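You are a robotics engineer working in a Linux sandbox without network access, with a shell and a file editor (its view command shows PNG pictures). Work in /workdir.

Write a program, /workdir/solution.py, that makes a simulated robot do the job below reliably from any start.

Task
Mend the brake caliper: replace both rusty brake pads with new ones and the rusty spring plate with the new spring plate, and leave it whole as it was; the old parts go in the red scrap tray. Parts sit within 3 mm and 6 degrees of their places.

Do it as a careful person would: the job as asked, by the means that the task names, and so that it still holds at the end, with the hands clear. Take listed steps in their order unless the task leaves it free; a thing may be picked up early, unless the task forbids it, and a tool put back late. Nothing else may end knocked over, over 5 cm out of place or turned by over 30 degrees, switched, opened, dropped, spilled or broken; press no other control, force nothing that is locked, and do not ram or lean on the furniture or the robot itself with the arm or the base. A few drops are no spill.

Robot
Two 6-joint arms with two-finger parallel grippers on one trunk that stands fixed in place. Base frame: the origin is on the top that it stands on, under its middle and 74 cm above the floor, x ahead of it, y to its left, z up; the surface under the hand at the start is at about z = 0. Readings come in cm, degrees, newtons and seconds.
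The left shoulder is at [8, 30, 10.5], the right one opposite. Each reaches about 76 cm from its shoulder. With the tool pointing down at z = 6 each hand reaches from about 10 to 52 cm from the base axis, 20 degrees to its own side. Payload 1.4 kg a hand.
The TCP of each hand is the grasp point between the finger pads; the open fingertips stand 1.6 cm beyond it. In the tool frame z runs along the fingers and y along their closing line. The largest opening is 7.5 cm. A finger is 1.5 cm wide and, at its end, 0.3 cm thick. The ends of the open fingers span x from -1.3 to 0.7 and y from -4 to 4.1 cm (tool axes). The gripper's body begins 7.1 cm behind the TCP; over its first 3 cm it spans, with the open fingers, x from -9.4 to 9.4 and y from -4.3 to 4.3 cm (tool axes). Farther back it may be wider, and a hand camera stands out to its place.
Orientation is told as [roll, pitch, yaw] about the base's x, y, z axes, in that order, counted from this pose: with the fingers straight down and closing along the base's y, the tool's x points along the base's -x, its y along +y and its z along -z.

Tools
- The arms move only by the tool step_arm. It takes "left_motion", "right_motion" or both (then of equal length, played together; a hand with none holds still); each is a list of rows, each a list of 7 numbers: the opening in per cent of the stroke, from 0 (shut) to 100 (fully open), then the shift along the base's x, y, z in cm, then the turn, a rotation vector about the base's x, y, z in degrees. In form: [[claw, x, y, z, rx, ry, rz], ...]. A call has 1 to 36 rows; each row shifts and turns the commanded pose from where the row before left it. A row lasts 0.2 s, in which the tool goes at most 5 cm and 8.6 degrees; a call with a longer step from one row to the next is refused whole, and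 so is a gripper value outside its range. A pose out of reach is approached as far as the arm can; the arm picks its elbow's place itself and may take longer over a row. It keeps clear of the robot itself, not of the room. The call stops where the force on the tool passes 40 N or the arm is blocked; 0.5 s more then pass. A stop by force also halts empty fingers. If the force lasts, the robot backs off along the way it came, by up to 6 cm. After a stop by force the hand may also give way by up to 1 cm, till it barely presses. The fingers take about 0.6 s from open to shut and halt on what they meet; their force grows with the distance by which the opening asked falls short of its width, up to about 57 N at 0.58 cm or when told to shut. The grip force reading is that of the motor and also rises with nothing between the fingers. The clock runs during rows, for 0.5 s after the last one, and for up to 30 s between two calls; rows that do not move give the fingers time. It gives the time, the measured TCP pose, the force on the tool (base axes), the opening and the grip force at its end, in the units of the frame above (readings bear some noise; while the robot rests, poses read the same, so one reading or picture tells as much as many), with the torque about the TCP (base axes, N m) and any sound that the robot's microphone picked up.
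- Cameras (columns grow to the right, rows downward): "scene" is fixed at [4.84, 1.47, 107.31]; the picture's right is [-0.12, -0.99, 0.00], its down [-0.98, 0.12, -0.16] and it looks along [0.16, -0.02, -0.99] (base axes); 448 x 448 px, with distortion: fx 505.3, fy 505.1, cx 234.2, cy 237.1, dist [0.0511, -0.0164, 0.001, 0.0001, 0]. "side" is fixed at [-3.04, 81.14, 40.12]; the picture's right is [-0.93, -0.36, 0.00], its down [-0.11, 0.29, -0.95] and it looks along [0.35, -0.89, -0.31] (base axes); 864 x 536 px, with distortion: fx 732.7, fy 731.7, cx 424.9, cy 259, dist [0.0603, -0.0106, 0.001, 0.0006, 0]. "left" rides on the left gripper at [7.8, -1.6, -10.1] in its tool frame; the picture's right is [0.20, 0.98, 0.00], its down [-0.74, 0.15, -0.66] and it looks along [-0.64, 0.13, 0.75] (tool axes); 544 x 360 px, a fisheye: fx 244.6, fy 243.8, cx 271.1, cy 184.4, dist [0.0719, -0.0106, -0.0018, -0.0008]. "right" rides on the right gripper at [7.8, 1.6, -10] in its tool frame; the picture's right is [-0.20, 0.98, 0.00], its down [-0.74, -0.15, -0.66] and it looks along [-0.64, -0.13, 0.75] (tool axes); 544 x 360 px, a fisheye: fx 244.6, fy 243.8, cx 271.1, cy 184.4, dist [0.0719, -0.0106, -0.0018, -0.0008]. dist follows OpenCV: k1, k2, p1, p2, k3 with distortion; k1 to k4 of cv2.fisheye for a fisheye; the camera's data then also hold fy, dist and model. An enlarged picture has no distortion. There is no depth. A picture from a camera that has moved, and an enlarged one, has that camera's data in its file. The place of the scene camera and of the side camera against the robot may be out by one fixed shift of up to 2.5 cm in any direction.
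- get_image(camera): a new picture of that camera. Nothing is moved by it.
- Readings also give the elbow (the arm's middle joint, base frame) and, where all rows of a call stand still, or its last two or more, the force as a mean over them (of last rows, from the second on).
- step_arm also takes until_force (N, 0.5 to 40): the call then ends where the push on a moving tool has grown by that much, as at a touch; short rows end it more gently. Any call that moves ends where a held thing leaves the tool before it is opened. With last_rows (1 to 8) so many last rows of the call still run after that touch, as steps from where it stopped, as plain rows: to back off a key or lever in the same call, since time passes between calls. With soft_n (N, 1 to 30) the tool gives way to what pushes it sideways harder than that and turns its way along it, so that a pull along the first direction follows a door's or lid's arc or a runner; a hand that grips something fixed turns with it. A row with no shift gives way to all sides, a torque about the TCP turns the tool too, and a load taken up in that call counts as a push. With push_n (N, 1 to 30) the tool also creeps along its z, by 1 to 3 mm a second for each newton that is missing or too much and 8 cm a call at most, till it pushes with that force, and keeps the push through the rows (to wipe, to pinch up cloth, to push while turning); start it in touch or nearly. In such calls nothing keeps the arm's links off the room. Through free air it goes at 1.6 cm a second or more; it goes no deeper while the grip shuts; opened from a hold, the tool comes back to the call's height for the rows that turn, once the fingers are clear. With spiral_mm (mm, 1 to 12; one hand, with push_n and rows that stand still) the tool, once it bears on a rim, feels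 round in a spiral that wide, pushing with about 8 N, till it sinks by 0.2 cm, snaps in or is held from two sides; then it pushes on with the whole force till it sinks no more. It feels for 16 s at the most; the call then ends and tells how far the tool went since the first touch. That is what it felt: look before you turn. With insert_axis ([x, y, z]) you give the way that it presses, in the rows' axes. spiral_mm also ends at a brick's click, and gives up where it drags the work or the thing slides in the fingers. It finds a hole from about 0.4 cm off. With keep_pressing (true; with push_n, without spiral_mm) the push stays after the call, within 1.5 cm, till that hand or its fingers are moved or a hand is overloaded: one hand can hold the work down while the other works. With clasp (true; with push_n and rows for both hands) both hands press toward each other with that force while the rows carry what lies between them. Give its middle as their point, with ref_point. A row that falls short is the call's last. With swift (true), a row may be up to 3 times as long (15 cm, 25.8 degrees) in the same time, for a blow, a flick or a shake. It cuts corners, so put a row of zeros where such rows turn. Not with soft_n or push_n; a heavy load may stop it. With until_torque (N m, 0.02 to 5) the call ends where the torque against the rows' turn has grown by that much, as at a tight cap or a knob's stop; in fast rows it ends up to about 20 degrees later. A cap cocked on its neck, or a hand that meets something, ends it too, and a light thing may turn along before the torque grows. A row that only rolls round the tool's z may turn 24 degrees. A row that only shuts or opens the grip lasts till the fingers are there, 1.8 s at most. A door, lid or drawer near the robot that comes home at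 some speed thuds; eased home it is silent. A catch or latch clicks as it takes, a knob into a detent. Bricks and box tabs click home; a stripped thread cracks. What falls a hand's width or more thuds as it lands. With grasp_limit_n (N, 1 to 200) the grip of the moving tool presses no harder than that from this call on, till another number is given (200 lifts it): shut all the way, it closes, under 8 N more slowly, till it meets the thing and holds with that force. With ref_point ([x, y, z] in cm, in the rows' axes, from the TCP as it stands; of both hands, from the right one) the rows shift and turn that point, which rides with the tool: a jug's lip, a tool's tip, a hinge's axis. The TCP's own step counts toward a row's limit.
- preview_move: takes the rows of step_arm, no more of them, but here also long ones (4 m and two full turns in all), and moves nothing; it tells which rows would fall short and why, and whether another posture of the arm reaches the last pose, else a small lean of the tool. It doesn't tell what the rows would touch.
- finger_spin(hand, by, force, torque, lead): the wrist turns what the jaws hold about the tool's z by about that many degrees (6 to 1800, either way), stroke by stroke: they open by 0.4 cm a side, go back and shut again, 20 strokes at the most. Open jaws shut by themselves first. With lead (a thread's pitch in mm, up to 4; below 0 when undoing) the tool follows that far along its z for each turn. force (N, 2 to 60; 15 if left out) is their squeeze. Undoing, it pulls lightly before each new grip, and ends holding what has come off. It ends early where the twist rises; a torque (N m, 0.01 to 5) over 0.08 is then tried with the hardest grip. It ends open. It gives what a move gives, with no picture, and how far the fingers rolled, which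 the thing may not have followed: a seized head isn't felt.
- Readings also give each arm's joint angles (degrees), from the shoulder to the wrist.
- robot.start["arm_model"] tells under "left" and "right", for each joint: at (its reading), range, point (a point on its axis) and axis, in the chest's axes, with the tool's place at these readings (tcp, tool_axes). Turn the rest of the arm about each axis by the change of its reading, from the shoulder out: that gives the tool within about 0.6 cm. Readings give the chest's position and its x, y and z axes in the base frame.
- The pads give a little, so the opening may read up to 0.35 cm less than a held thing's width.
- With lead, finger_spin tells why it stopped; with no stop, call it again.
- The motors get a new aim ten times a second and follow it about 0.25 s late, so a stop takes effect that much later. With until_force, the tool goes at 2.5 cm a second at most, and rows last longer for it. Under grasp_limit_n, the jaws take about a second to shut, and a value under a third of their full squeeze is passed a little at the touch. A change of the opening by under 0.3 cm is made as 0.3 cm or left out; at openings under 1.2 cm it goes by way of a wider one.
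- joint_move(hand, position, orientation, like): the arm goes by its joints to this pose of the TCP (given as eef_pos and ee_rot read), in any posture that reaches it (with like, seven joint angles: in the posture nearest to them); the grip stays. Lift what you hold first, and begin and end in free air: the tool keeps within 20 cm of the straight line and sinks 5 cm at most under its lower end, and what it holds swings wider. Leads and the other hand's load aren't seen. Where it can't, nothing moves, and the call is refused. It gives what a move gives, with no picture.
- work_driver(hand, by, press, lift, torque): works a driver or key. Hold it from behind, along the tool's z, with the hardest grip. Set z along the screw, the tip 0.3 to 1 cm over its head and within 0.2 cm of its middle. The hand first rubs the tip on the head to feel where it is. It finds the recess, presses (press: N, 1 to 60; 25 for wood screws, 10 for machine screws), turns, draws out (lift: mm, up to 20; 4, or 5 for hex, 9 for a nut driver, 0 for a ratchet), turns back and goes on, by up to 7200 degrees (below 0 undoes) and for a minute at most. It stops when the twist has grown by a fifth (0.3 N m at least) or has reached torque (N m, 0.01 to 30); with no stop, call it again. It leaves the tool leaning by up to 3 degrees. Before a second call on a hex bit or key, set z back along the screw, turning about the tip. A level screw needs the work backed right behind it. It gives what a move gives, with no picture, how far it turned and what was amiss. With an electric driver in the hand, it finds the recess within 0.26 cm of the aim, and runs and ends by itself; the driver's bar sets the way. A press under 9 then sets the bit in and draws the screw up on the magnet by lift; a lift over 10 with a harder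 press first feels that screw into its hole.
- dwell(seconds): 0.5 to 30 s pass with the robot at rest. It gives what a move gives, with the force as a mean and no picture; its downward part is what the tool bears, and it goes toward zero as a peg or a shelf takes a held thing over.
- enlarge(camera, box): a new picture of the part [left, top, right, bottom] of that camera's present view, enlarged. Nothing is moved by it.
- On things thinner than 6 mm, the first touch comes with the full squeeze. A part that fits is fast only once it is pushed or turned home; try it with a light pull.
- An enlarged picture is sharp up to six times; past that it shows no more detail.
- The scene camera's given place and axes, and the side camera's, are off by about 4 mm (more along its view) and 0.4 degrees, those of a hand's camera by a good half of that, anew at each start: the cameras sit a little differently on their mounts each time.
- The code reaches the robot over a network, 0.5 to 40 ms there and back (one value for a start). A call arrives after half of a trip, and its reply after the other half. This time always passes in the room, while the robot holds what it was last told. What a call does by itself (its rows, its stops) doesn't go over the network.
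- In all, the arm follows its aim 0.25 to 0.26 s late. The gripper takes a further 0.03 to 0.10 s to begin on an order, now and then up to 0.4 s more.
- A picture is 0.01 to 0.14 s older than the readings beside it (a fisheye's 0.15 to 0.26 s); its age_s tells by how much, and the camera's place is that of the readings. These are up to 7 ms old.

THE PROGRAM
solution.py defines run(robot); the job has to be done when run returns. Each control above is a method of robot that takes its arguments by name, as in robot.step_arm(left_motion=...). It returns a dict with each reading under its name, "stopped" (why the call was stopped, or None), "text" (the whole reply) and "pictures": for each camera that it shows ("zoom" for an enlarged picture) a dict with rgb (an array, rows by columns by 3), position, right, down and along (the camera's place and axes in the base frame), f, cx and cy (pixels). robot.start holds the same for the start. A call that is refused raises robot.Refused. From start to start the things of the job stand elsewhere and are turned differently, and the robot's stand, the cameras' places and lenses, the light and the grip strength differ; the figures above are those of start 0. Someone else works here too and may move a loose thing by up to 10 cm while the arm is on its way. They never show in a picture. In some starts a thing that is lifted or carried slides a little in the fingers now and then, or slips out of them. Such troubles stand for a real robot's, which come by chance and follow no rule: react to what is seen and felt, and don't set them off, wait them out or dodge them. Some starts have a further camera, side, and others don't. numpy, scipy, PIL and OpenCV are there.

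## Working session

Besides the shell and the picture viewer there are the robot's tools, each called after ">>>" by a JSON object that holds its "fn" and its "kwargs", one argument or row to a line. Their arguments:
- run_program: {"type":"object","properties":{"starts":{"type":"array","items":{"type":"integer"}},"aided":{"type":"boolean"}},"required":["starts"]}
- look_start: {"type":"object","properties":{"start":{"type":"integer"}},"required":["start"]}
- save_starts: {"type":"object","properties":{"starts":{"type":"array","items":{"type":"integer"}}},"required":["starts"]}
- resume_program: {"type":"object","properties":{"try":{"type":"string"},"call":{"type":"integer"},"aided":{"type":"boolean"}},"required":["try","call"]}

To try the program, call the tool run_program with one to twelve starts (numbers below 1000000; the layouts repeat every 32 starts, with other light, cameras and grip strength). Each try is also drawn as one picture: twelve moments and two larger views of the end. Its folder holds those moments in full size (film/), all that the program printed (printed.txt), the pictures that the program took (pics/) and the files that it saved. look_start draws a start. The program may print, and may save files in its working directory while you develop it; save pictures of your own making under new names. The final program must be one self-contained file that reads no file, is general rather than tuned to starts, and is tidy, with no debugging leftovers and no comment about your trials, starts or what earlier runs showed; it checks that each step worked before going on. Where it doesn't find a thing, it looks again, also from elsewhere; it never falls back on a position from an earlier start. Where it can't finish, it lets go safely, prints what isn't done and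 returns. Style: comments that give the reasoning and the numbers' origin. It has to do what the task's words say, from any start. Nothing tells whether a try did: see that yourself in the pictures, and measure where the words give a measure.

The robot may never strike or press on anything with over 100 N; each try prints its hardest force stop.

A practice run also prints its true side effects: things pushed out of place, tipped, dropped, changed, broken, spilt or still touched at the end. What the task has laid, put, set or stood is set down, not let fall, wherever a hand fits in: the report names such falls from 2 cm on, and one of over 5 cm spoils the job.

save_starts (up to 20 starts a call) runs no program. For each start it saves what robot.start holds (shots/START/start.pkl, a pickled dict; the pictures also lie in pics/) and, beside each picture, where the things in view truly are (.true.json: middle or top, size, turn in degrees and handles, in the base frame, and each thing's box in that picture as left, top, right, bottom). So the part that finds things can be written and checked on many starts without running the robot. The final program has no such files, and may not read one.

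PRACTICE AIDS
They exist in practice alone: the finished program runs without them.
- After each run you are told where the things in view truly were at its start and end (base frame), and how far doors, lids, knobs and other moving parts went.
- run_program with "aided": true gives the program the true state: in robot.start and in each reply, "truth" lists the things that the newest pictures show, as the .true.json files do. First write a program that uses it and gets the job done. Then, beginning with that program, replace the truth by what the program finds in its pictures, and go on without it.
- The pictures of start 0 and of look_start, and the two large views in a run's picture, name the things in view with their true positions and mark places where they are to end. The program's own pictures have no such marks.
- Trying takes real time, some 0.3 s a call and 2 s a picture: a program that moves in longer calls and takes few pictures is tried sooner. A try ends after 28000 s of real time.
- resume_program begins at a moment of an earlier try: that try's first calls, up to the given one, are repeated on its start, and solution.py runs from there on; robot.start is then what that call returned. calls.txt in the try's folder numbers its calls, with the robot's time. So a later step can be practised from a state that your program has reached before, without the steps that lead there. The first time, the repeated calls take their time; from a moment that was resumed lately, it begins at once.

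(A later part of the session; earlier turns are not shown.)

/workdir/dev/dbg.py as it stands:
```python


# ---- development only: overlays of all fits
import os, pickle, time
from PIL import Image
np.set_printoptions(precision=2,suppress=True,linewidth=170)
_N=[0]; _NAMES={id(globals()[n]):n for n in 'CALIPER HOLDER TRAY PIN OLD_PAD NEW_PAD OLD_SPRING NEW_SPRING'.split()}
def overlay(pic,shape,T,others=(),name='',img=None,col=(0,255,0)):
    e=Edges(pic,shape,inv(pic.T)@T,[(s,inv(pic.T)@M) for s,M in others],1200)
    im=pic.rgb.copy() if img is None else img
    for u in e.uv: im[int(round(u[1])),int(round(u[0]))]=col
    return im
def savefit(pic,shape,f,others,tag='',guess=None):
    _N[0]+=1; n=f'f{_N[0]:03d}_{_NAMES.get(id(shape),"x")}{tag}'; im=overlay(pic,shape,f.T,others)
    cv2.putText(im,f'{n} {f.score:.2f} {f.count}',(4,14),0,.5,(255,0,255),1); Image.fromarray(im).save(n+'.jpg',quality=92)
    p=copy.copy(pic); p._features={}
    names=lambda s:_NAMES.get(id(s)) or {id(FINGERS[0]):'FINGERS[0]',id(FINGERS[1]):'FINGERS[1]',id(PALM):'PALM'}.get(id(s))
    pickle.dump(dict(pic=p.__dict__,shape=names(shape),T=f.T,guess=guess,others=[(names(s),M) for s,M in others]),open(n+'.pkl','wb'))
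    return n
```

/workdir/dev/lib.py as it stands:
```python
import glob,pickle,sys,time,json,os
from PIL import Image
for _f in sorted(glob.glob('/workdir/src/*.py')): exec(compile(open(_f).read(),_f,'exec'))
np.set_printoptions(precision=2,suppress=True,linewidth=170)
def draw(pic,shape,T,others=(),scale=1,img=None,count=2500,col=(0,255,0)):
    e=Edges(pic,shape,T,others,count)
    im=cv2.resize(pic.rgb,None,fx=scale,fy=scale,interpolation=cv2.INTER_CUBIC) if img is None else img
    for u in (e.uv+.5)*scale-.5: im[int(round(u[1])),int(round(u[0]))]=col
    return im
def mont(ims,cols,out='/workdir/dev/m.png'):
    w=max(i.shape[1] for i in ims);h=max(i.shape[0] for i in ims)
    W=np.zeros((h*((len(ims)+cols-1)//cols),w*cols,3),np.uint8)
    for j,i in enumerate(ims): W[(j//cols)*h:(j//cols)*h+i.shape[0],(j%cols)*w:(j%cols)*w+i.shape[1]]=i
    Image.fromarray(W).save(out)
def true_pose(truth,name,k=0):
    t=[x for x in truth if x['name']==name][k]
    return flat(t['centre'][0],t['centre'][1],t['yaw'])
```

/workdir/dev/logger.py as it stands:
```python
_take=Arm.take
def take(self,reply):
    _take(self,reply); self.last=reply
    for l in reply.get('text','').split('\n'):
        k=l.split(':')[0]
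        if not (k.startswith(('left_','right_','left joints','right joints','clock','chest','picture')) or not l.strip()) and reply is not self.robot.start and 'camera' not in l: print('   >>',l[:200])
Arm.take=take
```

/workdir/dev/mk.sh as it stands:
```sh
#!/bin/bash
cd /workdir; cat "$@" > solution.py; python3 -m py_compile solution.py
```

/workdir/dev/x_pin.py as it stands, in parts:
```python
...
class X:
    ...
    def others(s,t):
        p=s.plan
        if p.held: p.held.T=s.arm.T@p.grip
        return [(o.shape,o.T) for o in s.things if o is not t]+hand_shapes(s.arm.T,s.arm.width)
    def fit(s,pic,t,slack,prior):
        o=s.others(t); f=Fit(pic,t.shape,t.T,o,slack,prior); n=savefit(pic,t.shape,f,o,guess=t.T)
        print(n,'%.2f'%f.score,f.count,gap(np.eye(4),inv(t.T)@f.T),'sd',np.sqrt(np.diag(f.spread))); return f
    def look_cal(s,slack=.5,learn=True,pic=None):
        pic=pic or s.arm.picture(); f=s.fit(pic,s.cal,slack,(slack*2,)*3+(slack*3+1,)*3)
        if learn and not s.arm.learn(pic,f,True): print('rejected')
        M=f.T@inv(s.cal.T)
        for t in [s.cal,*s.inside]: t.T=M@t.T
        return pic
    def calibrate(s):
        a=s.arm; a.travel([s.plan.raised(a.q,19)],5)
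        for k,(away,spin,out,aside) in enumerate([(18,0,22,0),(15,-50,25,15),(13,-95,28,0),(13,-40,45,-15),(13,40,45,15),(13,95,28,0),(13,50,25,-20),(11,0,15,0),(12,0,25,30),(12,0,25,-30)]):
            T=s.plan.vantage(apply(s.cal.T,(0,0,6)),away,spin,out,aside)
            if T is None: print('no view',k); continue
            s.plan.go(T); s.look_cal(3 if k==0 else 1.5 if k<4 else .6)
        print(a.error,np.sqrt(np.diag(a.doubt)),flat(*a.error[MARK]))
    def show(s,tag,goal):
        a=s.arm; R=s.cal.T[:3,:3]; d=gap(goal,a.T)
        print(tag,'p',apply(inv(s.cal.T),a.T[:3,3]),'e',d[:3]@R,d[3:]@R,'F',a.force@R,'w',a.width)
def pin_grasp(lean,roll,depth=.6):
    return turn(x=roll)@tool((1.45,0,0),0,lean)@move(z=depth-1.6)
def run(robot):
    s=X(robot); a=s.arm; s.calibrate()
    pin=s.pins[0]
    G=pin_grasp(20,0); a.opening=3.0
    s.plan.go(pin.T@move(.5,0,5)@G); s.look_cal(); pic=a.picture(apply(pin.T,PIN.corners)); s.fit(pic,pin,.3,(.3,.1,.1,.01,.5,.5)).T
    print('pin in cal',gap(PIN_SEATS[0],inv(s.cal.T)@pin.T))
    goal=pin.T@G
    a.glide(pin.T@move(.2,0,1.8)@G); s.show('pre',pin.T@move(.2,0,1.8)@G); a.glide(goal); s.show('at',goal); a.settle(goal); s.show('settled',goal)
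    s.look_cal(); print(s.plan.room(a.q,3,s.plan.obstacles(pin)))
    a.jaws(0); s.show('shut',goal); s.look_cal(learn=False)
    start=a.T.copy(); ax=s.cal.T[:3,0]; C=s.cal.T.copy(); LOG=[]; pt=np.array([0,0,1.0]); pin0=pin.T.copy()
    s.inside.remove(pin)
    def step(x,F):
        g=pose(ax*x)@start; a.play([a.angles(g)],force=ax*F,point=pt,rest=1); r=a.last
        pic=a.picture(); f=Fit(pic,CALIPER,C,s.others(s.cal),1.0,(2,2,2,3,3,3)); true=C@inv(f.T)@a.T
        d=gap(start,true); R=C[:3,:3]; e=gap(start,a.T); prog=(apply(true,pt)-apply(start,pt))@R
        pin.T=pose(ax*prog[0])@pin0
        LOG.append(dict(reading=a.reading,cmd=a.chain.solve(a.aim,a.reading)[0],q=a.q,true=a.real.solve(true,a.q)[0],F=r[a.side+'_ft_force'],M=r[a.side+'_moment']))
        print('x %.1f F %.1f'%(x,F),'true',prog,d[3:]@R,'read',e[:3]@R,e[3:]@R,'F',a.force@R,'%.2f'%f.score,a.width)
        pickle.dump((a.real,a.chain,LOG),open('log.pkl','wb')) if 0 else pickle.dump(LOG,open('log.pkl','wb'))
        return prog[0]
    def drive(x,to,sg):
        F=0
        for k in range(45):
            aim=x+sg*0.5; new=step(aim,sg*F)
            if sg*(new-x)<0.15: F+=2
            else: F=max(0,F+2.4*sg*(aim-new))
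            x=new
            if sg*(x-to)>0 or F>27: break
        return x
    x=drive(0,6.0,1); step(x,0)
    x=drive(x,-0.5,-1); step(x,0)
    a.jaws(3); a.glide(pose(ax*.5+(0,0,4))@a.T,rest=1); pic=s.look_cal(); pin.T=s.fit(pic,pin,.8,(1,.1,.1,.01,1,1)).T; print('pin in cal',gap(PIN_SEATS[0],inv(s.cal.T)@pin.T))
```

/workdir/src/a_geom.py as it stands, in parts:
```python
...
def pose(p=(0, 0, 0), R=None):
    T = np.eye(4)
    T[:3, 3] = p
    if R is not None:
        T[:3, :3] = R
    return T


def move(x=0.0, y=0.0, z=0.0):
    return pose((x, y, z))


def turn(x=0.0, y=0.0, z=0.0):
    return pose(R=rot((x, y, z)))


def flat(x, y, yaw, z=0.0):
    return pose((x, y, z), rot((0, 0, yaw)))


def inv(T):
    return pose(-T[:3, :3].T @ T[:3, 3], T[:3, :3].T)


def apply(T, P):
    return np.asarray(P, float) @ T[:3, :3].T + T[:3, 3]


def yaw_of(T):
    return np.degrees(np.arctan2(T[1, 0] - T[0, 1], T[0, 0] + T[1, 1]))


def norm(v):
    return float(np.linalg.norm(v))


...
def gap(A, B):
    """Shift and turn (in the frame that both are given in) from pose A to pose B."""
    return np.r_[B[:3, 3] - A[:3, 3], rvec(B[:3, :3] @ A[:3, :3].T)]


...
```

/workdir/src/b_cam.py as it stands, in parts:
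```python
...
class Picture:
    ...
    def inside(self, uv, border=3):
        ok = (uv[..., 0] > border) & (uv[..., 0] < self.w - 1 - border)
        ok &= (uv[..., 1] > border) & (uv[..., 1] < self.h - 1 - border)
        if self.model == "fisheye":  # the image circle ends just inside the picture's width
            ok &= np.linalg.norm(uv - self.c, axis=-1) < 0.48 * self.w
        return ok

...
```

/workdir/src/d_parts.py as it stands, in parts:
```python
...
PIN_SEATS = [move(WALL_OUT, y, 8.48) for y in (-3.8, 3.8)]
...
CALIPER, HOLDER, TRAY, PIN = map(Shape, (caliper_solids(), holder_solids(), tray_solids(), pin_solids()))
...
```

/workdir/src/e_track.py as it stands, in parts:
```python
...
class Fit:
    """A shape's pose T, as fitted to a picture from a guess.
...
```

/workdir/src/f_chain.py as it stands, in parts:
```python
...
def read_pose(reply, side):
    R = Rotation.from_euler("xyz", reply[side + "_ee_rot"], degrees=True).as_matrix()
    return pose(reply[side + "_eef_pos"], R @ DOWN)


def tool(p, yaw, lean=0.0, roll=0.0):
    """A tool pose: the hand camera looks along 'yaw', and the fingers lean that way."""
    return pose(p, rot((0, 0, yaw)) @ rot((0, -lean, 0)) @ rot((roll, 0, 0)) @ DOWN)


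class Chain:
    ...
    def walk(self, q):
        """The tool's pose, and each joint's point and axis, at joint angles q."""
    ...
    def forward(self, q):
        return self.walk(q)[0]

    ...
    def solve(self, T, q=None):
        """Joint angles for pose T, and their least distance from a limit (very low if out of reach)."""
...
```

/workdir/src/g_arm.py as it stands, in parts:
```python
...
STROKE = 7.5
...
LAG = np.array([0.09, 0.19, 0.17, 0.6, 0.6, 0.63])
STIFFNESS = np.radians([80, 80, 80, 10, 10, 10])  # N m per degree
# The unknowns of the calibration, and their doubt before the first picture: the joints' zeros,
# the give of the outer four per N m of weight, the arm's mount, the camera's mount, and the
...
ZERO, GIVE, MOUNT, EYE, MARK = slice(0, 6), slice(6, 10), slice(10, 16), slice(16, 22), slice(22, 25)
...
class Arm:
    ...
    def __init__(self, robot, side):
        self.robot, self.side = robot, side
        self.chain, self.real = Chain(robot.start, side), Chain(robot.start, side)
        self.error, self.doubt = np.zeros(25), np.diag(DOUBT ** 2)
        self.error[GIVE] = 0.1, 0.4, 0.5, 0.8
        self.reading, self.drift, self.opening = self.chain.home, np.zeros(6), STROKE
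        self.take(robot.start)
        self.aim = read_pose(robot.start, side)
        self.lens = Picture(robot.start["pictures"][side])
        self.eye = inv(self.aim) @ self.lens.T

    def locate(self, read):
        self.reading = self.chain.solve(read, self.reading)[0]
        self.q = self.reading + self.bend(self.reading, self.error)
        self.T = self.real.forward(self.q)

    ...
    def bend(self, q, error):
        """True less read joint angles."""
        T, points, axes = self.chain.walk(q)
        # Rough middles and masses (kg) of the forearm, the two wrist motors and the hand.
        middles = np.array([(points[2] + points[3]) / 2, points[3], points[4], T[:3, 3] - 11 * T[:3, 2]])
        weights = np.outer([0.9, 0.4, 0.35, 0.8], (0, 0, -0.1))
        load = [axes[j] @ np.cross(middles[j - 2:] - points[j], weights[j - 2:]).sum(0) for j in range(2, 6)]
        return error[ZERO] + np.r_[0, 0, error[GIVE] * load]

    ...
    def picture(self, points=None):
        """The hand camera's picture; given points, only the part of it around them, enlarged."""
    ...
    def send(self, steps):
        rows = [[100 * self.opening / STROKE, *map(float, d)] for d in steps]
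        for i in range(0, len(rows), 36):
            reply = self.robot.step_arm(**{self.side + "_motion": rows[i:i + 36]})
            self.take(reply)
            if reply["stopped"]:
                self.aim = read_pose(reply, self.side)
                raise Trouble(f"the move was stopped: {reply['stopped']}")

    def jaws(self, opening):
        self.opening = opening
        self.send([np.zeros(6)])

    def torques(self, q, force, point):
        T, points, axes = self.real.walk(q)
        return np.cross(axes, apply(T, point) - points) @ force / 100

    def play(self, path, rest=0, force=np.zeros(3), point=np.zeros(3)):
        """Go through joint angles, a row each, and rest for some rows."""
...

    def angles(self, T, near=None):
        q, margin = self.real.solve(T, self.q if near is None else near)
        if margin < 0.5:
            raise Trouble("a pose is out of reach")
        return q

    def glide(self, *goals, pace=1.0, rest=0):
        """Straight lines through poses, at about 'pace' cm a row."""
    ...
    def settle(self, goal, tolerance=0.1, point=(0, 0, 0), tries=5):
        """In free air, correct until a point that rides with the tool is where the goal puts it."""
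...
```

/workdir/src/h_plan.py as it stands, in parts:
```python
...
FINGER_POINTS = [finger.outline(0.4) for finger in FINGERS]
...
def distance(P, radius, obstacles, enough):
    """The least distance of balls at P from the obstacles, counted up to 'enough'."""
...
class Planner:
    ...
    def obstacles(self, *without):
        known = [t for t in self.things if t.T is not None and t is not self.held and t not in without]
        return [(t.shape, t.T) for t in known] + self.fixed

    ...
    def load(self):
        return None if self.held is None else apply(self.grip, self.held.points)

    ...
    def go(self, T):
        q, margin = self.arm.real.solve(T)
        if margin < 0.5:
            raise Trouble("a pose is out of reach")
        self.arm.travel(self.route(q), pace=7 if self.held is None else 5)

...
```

```bash
cd /workdir; tail -n +21 $(ls -d runs/* | tail -1)/printed.txt | cut -c1-200
```

```text
settled p [ 5.12 -3.79  9.42] e [0.01 0.01 0.  ] [ 0.01 -0.    0.03] F [0.12 0.9  0.7 ] w 3.02
f013_CALIPER 0.54 447 [-0.08 -0.25 -0.03 -0.33  0.29 -0.2 ] sd [0.04 0.03 0.02 0.19 0.28 0.17]
0.22000243978073009
shut p [ 5.16 -3.71  9.32] e [ 0.14 -0.39 -0.11] [-0.3   0.01 -0.54] F [-0.3  0.4 -0.5] w 1.13
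f014_CALIPER 0.53 457 [-0.06  0.07 -0.    0.06  0.05  0.13] sd [0.04 0.03 0.02 0.19 0.28 0.17]
x 0.5 F 0.0 true [ 0.01  0.01 -0.09] [-0.09  0.87  0.13] read [ 0.11 -0.05 -0.07] [-0.17  0.52  0.03] F [-7.91 -4.39 -0.62] 0.53 1.13
x 0.5 F 2.0 true [ 0.01 -0.01 -0.09] [0.34 1.6  0.  ] read [ 0.22 -0.11 -0.02] [ 0.3   1.06 -0.18] F [-10.6   -1.98  -0.31] 0.52 1.13
x 0.5 F 4.0 true [ 0.   -0.02 -0.04] [ 0.31  1.63 -0.08] read [ 0.29 -0.14  0.05] [ 0.3   0.97 -0.19] F [-4.19  4.71 -0.08] 0.51 1.13
x 0.5 F 6.0 true [ 0.02 -0.01 -0.03] [ 0.33  1.78 -0.01] read [ 0.36 -0.11  0.09] [ 0.34  0.82 -0.26] F [-14.    -1.56  -3.91] 0.50 1.13
x 0.5 F 8.0 true [ 0.05 -0.04  0.05] [ 0.44  1.88 -0.14] read [ 0.52 -0.15  0.17] [ 0.42  0.84 -0.35] F [-21.11  -4.26  -2.42] 0.49 1.13
x 0.5 F 10.0 true [ 0.11 -0.05  0.06] [ 0.47  1.89 -0.28] read [ 0.66 -0.18  0.2 ] [ 0.56  0.7  -0.5 ] F [-22.2   -3.03  -6.52] 0.49 1.13
x 0.6 F 12.0 true [ 0.18 -0.07  0.06] [ 0.81  1.92 -0.54] read [ 0.8  -0.2   0.23] [ 0.92  0.67 -0.79] F [-26.1   -3.42  -8.02] 0.49 1.13
x 0.7 F 14.0 true [ 0.35 -0.08  0.07] [ 1.24  1.94 -0.66] read [ 1.05 -0.17  0.25] [ 1.33  0.5  -0.82] F [-26.31  -4.82  -8.43] 0.48 1.13
x 0.9 F 14.8 true [ 0.63 -0.05  0.09] [ 1.14  1.86 -0.47] read [ 1.37 -0.18  0.29] [ 1.35  0.35 -0.8 ] F [-27.91  -4.   -10.52] 0.47 1.13
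x 1.1 F 15.3 true [ 1.04 -0.03  0.07] [ 1.17  1.93 -0.39] read [ 1.75 -0.16  0.33] [ 1.31  0.22 -0.86] F [-29.21  -4.2  -11.42] 0.46 1.13
x 1.5 F 15.6 true [ 1.55 -0.03  0.09] [ 1.05  1.78 -0.42] read [ 2.22 -0.14  0.36] [ 1.18  0.11 -0.76] F [-22.41  -4.02  -8.82] 0.49 1.13
x 2.1 F 15.5 true [ 1.94 -0.03  0.09] [ 0.93  1.7  -0.45] read [ 2.69 -0.14  0.35] [ 1.04  0.06 -0.78] F [-30.71  -6.3  -10.73] 0.49 1.13
x 2.4 F 15.8 true [ 2.33 -0.04  0.1 ] [ 0.95  1.52 -0.55] read [ 3.08 -0.18  0.35] [ 1.06 -0.07 -0.9 ] F [-29.1   -3.21  -9.02] 0.49 1.13
x 2.8 F 16.0 true [ 2.76 -0.08  0.07] [ 1.1   1.47 -0.78] read [ 3.49 -0.24  0.33] [ 1.14 -0.14 -1.18] F [-29.8   -1.72  -7.71] 0.49 1.13
x 3.3 F 16.2 true [ 3.37 -0.09  0.09] [ 1.25  1.54 -0.86] read [ 4.12 -0.28  0.39] [ 1.45 -0.2  -1.2 ] F [-31.5   -3.19 -13.02] 0.48 1.13
x 3.9 F 16.0 true [ 3.94 -0.05  0.12] [ 1.23  1.33 -0.58] read [ 4.69 -0.25  0.4 ] [ 1.4  -0.35 -0.99] F [-28.4   -1.31  -9.91] 0.45 1.13
   >> heard: pop
x 4.4 F 15.8 true [13.52  0.67  4.2 ] [  4.34 -20.66  -6.22] read [13.21  0.66  4.01] [  4.34 -20.66  -6.22] F [-8.01 -5.27 -3.23] 0.00 1.13
x 13.5 F 0.0 true [13.67  0.15  0.08] [ 0.34 -0.18 -0.08] read [13.66  0.15  0.08] [ 0.34 -0.18 -0.08] F [-7.41 -3.78 -2.22] 0.00 1.13
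x 13.0 F 0.0 true [13.07  0.1  -0.07] [-0.24  0.22  0.12] read [13.07  0.1  -0.07] [-0.24  0.22  0.12] F [9.81 3.98 1.52] 0.00 1.13
x 12.6 F -0.1 true [12.47  0.03 -0.07] [-0.01  0.09  0.03] read [12.47  0.03 -0.07] [-0.01  0.09  0.03] F [-2.8  -1.78 -3.31] 0.00 1.13
x 12.0 F 0.0 true [11.97  0.38 -0.17] [0.08 0.19 0.07] read [12.01  0.06 -0.12] [ 0.03 -0.02  0.08] F [9.61 4.77 2.72] 0.63 1.13
x 11.5 F -0.0 true [11.34 -0.01 -0.38] [ 0.02  0.21 -0.03] read [11.34  0.05 -0.13] [-0.03  0.01  0.11] F [9.41 5.68 1.83] 0.54 1.13
x 10.8 F 0.0 true [10.49 -0.25 -0.05] [ 0.05 -0.52 -0.19] read [10.67  0.08 -0.07] [-0.   -0.06  0.09] F [9.31 4.28 1.92] 0.57 1.13
x 10.0 F 0.0 true [ 9.8  -0.09 -0.36] [ 0.09  0.41 -0.21] read [ 9.86  0.15 -0.16] [-0.02 -0.11  0.09] F [8.61 4.48 1.72] 0.43 1.13
x 9.3 F 0.0 true [ 8.86 -0.5   0.22] [-0.61  1.4  -0.52] read [ 9.03  0.14 -0.1 ] [-0.14  0.16  0.13] F [8.11 5.18 1.33] 0.42 1.13
x 8.4 F 0.0 true [ 8.66 -0.55  0.27] [-0.36  0.53 -0.25] read [ 8.67  0.07 -0.04] [-0.06 -0.78  0.03] F [9.21 3.78 1.82] 0.41 1.13
x 8.2 F -0.7 true [ 8.64 -0.57  0.37] [-0.56 -0.13 -0.31] read [ 8.56  0.11 -0.  ] [-0.04 -1.08  0.07] F [10.8   2.88  1.62] 0.44 1.13
x 8.1 F -2.7 true [ 8.62 -0.62  0.41] [-0.17 -0.47 -0.5 ] read [ 8.39  0.08 -0.02] [-0.01 -0.96  0.11] F [11.7   3.37  2.72] 0.43 1.13
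x 8.1 F -4.7 true [ 8.6  -0.67  0.5 ] [-0.47 -0.4  -0.44] read [ 8.32  0.11 -0.12] [-0.17 -0.8   0.21] F [ 9.9  -2.42  1.39] 0.42 1.13
x 8.1 F -6.7 true [ 8.62 -0.51  0.2 ] [-0.92 -0.9  -0.23] read [ 8.22  0.22 -0.33] [-0.55 -1.06  0.36] F [18.    0.67  1.6 ] 0.42 1.13
x 8.1 F -8.7 true [ 8.64 -0.43  0.19] [-0.97 -0.77  0.2 ] read [ 8.15  0.29 -0.36] [-0.71 -0.82  0.69] F [ 7.09 -6.39 -3.23] 0.40 1.13
x 8.1 F -10.7 true [ 8.57 -0.55  0.27] [-1.24 -0.95  0.1 ] read [ 8.05  0.34 -0.37] [-0.94 -0.89  0.89] F [14.19 -5.31 -1.73] 0.43 1.13
x 8.1 F -12.7 true [ 8.65 -0.4   0.08] [-1.03 -0.83  0.71] read [ 8.    0.41 -0.49] [-0.96 -0.78  1.12] F [13.09 -6.8  -4.13] 0.40 1.13
x 8.2 F -14.7 true [ 8.61 -0.23 -0.12] [-1.33 -1.17  0.67] read [ 7.88  0.53 -0.67] [-0.98 -0.78  1.4 ] F [26.5  -0.84  0.2 ] 0.42 1.13
   >> stops so far: 1
   >> stopped in row 2 (left hand): the arm was blocked; the commanded pose is now the measured one
Traceback (most recent call last):
  File "solution.py", line 987, in run
    x=drive(x,-0.5,-1); step(x,0)
  File "solution.py", line 980, in drive
    aim=x+sg*0.5; new=step(aim,sg*F)
                      ~~~~^^^^^^^^^^
  File "solution.py", line 969, in step
    g=pose(ax*x)@start; a.play([a.angles(g)],force=ax*F,point=pt,rest=1); r=a.last
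                        ~~~~~~^^^^^^^^^^^^^^^^^^^^^^^^^^^^^^^^^^^^^^^^^^
  File "solution.py", line 715, in play
    self.send(steps + [np.zeros(6)] * rest)
    ~~~~~~~~~^^^^^^^^^^^^^^^^^^^^^^^^^^^^^^
  File "solution.py", line 694, in send
    raise Trouble(f"the move was stopped: {reply['stopped']}")
<run_path>.Trouble: the move was stopped: stopped in row 2 (left hand): the arm was blocked; the commanded pose is now the measured one
```

```bash
cd /workdir && python3 - <<'E'
exec(open('/workdir/dev/lib.py').read())
L=pickle.load(open('runs/015_start5/log.pkl','rb')); ch=Chain(pickle.load(open('shots/5/start.pkl','rb')),'left')
for i,d in enumerate(L):
    T,P,A=ch.walk(d['reading']); tau=-(np.cross(A,T[:3,3]-P)@d['F']/100+A@d['M']); lag=d['cmd']-d['reading']
    g=gap(T,ch.forward(d['cmd']))
    print(i,'lag',lag,'tau',tau,'flex',d['true']-d['q'],'%.1f cm %.0f'%(norm(g[:3]),norm(g[3:])))
print(L[10]['reading'])
E
```

```text
0 lag [ 0.42  0.4  -0.53 -0.3   0.23  0.9 ] tau [ 0.37 -0.07 -2.34 -1.98 -0.1  -0.09] flex [-0.02  0.15 -0.19  0.26  0.3  -0.01] 0.4 cm 1
1 lag [ 0.19  0.18 -0.47 -3.54 -2.48  0.75] tau [ 1.6   0.07 -2.38 -2.09 -0.65  0.03] flex [-0.13  0.18 -0.13  0.36  0.37 -0.06] 1.9 cm 4
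2 lag [ 0.24  0.03 -0.44 -5.84 -3.93  0.47] tau [ 2.18 -0.11 -0.21 -0.17 -1.03  0.27] flex [-0.21  0.2  -0.11  0.47  0.38 -0.23] 3.0 cm 7
3 lag [ 0.55 -0.04 -0.53 -8.03 -5.09  0.3 ] tau [ 2.48 -1.14 -4.03 -2.8  -1.1   0.04] flex [-0.14  0.31 -0.22  0.68  0.6  -0.06] 4.1 cm 10
4 lag [  0.63  -0.19  -0.47 -10.42  -6.45   0.39] tau [ 3.23 -0.8  -5.65 -4.65 -1.54 -0.08] flex [-0.24  0.16 -0.06  0.76  0.63 -0.24] 5.2 cm 13
5 lag [  0.78  -0.3   -0.75 -12.51  -7.71   0.12] tau [ 3.86 -2.26 -6.93 -4.9  -1.77 -0.13] flex [-0.35  0.22 -0.1   0.94  0.62 -0.33] 6.4 cm 16
6 lag [  0.86  -0.17  -1.14 -14.57  -9.18   0.34] tau [ 4.57 -2.94 -8.41 -5.94 -2.13 -0.16] flex [-0.39  0.15  0.02  0.95  0.64 -0.34] 7.6 cm 18
7 lag [  0.92  -0.07  -1.47 -16.42 -10.68   0.51] tau [ 4.24 -3.21 -8.93 -6.34 -2.26 -0.19] flex [-0.36  0.09  0.11  1.08  0.73 -0.44] 8.6 cm 21
8 lag [  0.93  -0.12  -1.43 -17.02 -11.1    0.27] tau [ 4.83 -3.87 -9.67 -6.55 -2.46 -0.19] flex [-0.46  0.19  0.03  1.18  0.69 -0.36] 8.9 cm 22
9 lag [  1.    -0.26  -1.27 -17.5  -11.24   0.19] tau [  5.07  -4.14 -10.15  -6.81  -2.59  -0.21] flex [-0.35  0.32 -0.03  1.19  0.93 -0.16] 9.0 cm 22
10 lag [  1.09  -0.41  -1.08 -17.99 -11.14   0.32] tau [ 3.7  -3.47 -8.17 -5.6  -2.08 -0.24] flex [-0.29  0.35 -0.05  1.16  0.88 -0.22] 9.2 cm 23
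11 lag [  1.22  -0.39  -1.13 -18.22 -10.83   0.45] tau [  4.69  -3.84 -10.44  -7.28  -2.53  -0.21] flex [-0.36  0.19  0.14  1.12  0.85 -0.31] 9.3 cm 23
12 lag [  1.25  -0.29  -1.29 -18.62 -10.82   0.53] tau [ 5.25 -3.57 -9.48 -6.81 -2.54 -0.17] flex [-0.4   0.16  0.15  1.11  0.81 -0.32] 9.5 cm 23
13 lag [  1.2   -0.17  -1.56 -18.52 -10.86   0.78] tau [ 5.8  -3.16 -9.08 -6.75 -2.71 -0.09] flex [-0.38  0.2   0.12  1.06  0.88 -0.27] 9.6 cm 23
14 lag [  0.92  -0.26  -1.56 -18.27 -11.16   0.59] tau [  5.66  -4.87 -10.95  -7.29  -2.54  -0.15] flex [-0.45  0.39 -0.06  1.28  0.78 -0.38] 9.5 cm 23
15 lag [  1.03  -0.17  -1.73 -17.77 -10.78   0.48] tau [ 5.66 -4.07 -9.42 -6.62 -2.48 -0.16] flex [-0.47  0.31 -0.01  1.24  0.78 -0.32] 9.4 cm 23
16 lag [ 0.09  0.1  -0.25 -0.73 -0.8   0.08] tau [-0.4  -1.2  -3.34 -2.5   0.07 -0.27] flex [0. 0. 0. 0. 0. 0.] 0.5 cm 1
17 lag [ 0.17 -0.05  0.34  0.6   0.4   0.76] tau [-0.04 -0.94 -2.33 -2.    0.03 -0.12] flex [0. 0. 0. 0. 0. 0.] 0.5 cm 1
18 lag [ 0.11 -0.83  1.07 -1.13 -0.44 -0.45] tau [-0.37  0.66  2.65  2.52  0.08  0.1 ] flex [0. 0. 0. 0. 0. 0.] 0.3 cm 1
19 lag [ 0.08 -0.08 -0.14 -0.29  0.07 -0.5 ] tau [-0.09 -1.54 -1.76 -0.99  0.05 -0.14] flex [0. 0. 0. 0. 0. 0.] 0.2 cm 1
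20 lag [ 0.03 -0.34  0.11 -0.33 -0.38 -0.61] tau [-0.05  1.18  3.14  2.62  0.03  0.12] flex [-0.33  0.51 -0.73  0.44  0.04 -0.38] 0.3 cm 1
21 lag [ 0.14  0.02 -0.45 -0.17 -0.32 -0.56] tau [ 0.3   0.76  2.97  2.63 -0.11  0.17] flex [ 0.12  0.09  0.42 -0.34  0.12 -0.07] 0.4 cm 1
22 lag [ 0.21  0.13 -0.5  -0.16 -0.21 -0.49] tau [-0.23  0.78  2.85  2.45  0.08  0.08] flex [ 0.16 -1.25  1.93 -1.09 -0.21 -0.05] 0.4 cm 1
23 lag [ 0.28 -0.03 -0.47 -0.05 -0.16 -0.42] tau [-0.07  0.7   2.72  2.32  0.04  0.11] flex [ 0.38  0.02  0.34  0.04  0.37 -0.04] 0.4 cm 1
24 lag [ 0.38 -0.03 -0.29 -0.22  0.06 -0.34] tau [ 0.25  0.55  2.64  2.32 -0.12  0.17] flex [ 0.7   0.27 -1.35  2.37  0.23 -0.05] 0.4 cm 1
25 lag [ 0.04 -0.28  0.08  0.26  0.16 -0.75] tau [-0.51  0.67  2.79  2.31  0.21  0.07] flex [ 0.88  0.47 -1.64  2.34  0.58  0.42] 0.2 cm 1
26 lag [ 0.02 -0.22  0.16  2.55  1.54 -0.75] tau [-1.18  0.63  3.    2.56  0.44  0.03] flex [ 0.85  0.36 -1.55  2.17  0.2   0.41] 1.2 cm 3
27 lag [-0.19  0.14 -0.09  5.03  2.49 -0.67] tau [-1.17  1.08  3.58  2.85  0.47  0.02] flex [ 1.02  0.04 -1.15  1.52  0.23  0.35] 2.3 cm 6
28 lag [-0.38  0.24  0.12  7.37  3.58 -0.64] tau [-2.92  0.61  2.16  1.77  1.12 -0.21] flex [ 1.06  0.06 -1.59  1.93  0.07  0.41] 3.5 cm 8
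29 lag [-0.3   0.17 -0.1  10.32  5.13 -0.61] tau [-3.51  0.7   4.24  3.73  1.37 -0.14] flex [ 1.    0.16 -1.49  1.55 -0.1   0.46] 4.7 cm 12
30 lag [-0.45  0.1   0.45 12.43  6.14 -0.61] tau [-3.76 -0.99 -0.01  0.78  1.49 -0.37] flex [ 1.08  0.18 -1.55  1.39 -0.01  0.64] 5.9 cm 14
31 lag [-0.52  0.07  0.58 14.89  7.4  -0.89] tau [-4.9  -0.44  1.93  2.29  1.9  -0.36] flex [ 1.24 -0.08 -1.36  1.4  -0.14  0.53] 7.1 cm 17
32 lag [-0.79 -0.19  0.98 17.4   8.36 -1.11] tau [-5.2  -1.14  1.08  2.06  2.12 -0.42] flex [ 1.36  0.15 -1.54  1.16  0.2   0.96] 8.4 cm 20
33 lag [-0.8   0.12  0.55 20.34  9.41 -1.12] tau [-5.95  0.36  5.54  5.27  2.34 -0.27] flex [ 1.16  0.22 -1.53  1.   -0.36  0.58] 9.4 cm 23
[ 53.94  13.95  93.74  54.67  79.62 -32.3 ]
```

View /workdir/runs/015_start5/film.png

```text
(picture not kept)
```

```bash
cd /workdir
python3 - <<'E'
s=open('src/g_arm.py').read()
s=s.replace('''STIFFNESS = np.radians([80, 80, 80, 10, 10, 10])  # N m per degree
''','''# Degrees per N m by which each motor stays behind its aim, and by which each link stays behind its motor.
YIELD = 1 / np.array([5.3, 5.3, 5.3, 0.24, 0.24, 0.24])
FLEX = np.array([0.07, 0.07, 0.07, 0.26, 0.3, 0.3])
''')
s=s.replace("self.reading, self.drift, self.opening = self.chain.home, np.zeros(6), STROKE","self.reading, self.drift, self.effort, self.opening = self.chain.home, np.zeros(6), np.zeros(6), STROKE")
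s=s.replace("return error[ZERO] + np.r_[0, 0, error[GIVE] * load]","return error[ZERO] + np.r_[0, 0, error[GIVE] * load] - FLEX * self.effort")
s=s.replace('''                self.aim = read_pose(reply, self.side)
                raise''','''                self.aim, self.effort = read_pose(reply, self.side), np.zeros(6)
                self.locate(self.aim)
                raise''')
a=s.index("    def torques("); b=s.index("    def angles(")
s=s[:a]+'''    def play(self, path, rest=0, effort=np.zeros(6)):
        """Go through joint angles, a row each, and rest for some rows; effort is torque to exert besides."""
        steps, last, travel, self.effort = [], self.q, np.zeros(6), effort
        for q in path:
            travel = np.clip(travel + q - last, -0.4, 0.4)
            lead = LAG * np.tanh(travel / 0.2) + self.drift + YIELD * effort
            aim = self.chain.forward(q - self.bend(q, self.error) + lead)
            d = gap(self.aim, aim)
            n = int(max(norm(d[:3]) / 4.9, norm(d[3:]) / 8.5)) + 1
            steps += [d / n] * n
            self.aim, last = aim, q
        self.send(steps + [np.zeros(6)] * rest)

    def bear(self, R, force, point):
        """Exert a pure force at a point of the tool, from where it is, while holding its axes at R.

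        The wrist is so soft that a plain lead of the aim would tip the hand by a degree a newton.
        """
        at = apply(self.T, point)
        q = self.angles(pose(at - R @ point, R))
        _, points, axes = self.real.walk(q)
        self.play([q], rest=1, effort=np.cross(axes, at - points) @ force / 100)

'''+s[b:]
open('src/g_arm.py','w').write(s)
s=open('dev/x_pin.py').read()
s=s[:s.index("def pin_grasp")]
s+='''def pin_grasp(lean,roll,depth=.6):
    return turn(x=roll)@tool((1.4,0,0),0,lean)@move(z=depth-1.6)
def drive(s,R,pt,ax,dist,tag):
    a=s.arm; p0=apply(a.T,pt); F=2; x=0; T0=a.T.copy(); C=s.cal.T[:3,:3]; still=0
    for k in range(45):
        a.bear(R,F*ax,pt); new=(apply(a.T,pt)-p0)@ax; g=gap(a.chain.forward(a.reading),a.aim)
        print(tag,'F %.1f x %.2f'%(F,new),(apply(a.T,pt)-p0)@C,gap(pose(R=R),a.T)[3:]@C,'read',a.force@C,'%.0f'%norm(a.force),'lag %.1f %.0f'%(norm(g[:3]),norm(g[3:])),a.width)
        d=new-x; x=new
        if x>dist or F>27: break
        F=max(1,F+np.clip(2.5*(.45-d),-20,2 if d>.08 else 2)*(1.8 if d<.08 else 1))
    return x
def run(robot):
    s=X(robot); a=s.arm; s.calibrate(); P=s.plan
    for k in (0,1):
      try:
        pin=s.pins[k]; a.opening=3.0
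        for lean,roll in sorted([(l,r) for l in (6,10,14,18,22) for r in range(-30,31,10)],key=lambda v:v[0]+abs(v[1])*.2):
            G=pin_grasp(lean,roll,.9)
            if min(a.real.solve(pin.T@M@G)[1] for M in (move(),move(.5,0,5),move(9.5)))>4: break
        print('grasp',lean,roll)
        P.go(pin.T@move(.5,0,5)@G); s.look_cal()
        a.glide(pin.T@move(.25,0,2.1)@G); a.settle(pin.T@move(.25,0,2.1)@G,.15); s.look_cal()
        goal=pin.T@G; a.glide(goal); s.show('at',goal)
        a.jaws(0); s.show('shut',goal); s.inside.remove(pin); ax=s.cal.T[:3,0]; pt=np.array([0,0,.7]); start=a.T.copy(); P.grip=inv(a.T)@pin.T; P.held=pin
        x=drive(s,start[:3,:3],pt,ax,8.0,'pull')
        a.glide(pose(ax*max(x,10))@start,rest=1); s.show('out',pose(ax*max(x,10))@start); P.held=pin
        pic=a.picture(apply(a.T@P.grip,PIN.corners)); o=s.others(pin)
        f=max((Fit(pic,PIN,pin.T@move(1.4)@turn(y=t)@move(-1.4),o,.5,(.5,.15,.4,.01,8,1)) for t in range(-24,25,12)),key=lambda f:f.score)
        print(savefit(pic,PIN,f,o),f.score,gap(np.eye(4),inv(pin.T)@f.T),np.sqrt(np.diag(f.spread))); P.grip=inv(a.T)@f.T
        # lay down
        base=a.real.base; best=None
        for r in (24,28,32):
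            for b in range(-80,81,10):
                W=flat(base[0]+r*np.cos(np.radians(b)),base[1]+r*np.sin(np.radians(b)),b,1.1)@turn(y=-3.5); pts=apply(W,pin.points)
                if pts[:,0].min()<13 or abs(pts[:,1]).max()>48: continue
                d=distance(pts,np.zeros(len(pts)),P.obstacles(),5)-.02*norm(W[:2,3]-s.cal.T[:2,3])
                if best is None or d>best[0]: best=d,W
        W=best[1]; T=W@inv(P.grip); low=apply(T,FINGER_POINTS[0])[:,2].min(); T=move(z=max(.2-low,.7-W[2,3]))@T; print('lay',W[:3,3],best[0])
        P.go(move(z=4)@T); a.glide(T); s.show('down',T); pin.T=a.T@P.grip; a.jaws(2.5); P.held=None
        a.glide(move(z=5)@a.T,rest=1); pin.T=flat(*pin.T[:2,3],yaw_of(pin.T),.63)@turn(y=-2.8)
        for j in range(2):
            pic=a.picture(); pin.T=s.fit(pic,pin,2,(1,1,.1,.01,.5,10)).T; robot.dwell(seconds=5)
        # re-grip
        G=turn(y=2.8)@pin_grasp(lean,0,.45); P.go(move(z=3.5)@pin.T@G); pic=a.picture(apply(pin.T,PIN.corners)); pin.T=s.fit(pic,pin,.5,(1,1,.05,.01,.2,10)).T
        goal=pin.T@G; a.glide(move(z=1.5)@goal); a.settle(move(z=1.5)@goal,.15); a.glide(goal); s.show('at',goal); a.jaws(0); s.show('shut',goal)
        P.grip=inv(a.T)@pin.T; P.held=pin; a.glide(move(z=4)@a.T)
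        seat=s.cal.T@PIN_SEATS[k]@turn(x=roll)
        P.go(seat@move(10.5,0,0)@inv(P.grip)); pic=a.picture(apply(a.T@P.grip,PIN.corners)); P.grip=inv(a.T)@s.fit(pic,pin,.3,(.15,.15,.1,.01,.5,1)).T
        at=lambda x:seat@move(x)@inv(P.grip)
        a.glide(at(9.2)); a.settle(at(9.2),.1,apply(P.grip,(-8.5,0,0)))
        for x in np.arange(8.6,-.1,-.6):
            a.play([a.angles(at(x))]); s.show('in %.1f'%x,at(x))
            if gap(at(x),a.T)[:3]@ax>.9: break
        x=(inv(seat)@a.T@P.grip)[0,3]; print('stalled at',x); s.look_cal(learn=False)
        if x<5.5: drive(s,at(0)[:3,:3],apply(P.grip,(1.4,0,0)),-ax,x+.3,'push')
        a.bear(a.T[:3,:3],np.zeros(3),pt); pin.T=a.T@P.grip; a.jaws(3); P.held=None; a.glide(pose(ax*.5+(0,0,4))@a.T,rest=1); pic=s.look_cal(); pin.T=s.fit(pic,pin,.8,(1,.1,.1,.01,1,1)).T; print('pin in cal',gap(PIN_SEATS[k],inv(s.cal.T)@pin.T)); s.inside.append(pin)
      except Trouble as e:
        print('TROUBLE',e); return
'''
open('dev/x_pin.py','w').write(s)
E
dev/mk.sh src/*.py dev/dbg.py dev/logger.py dev/x_pin.py
```

```text
(no output)
```

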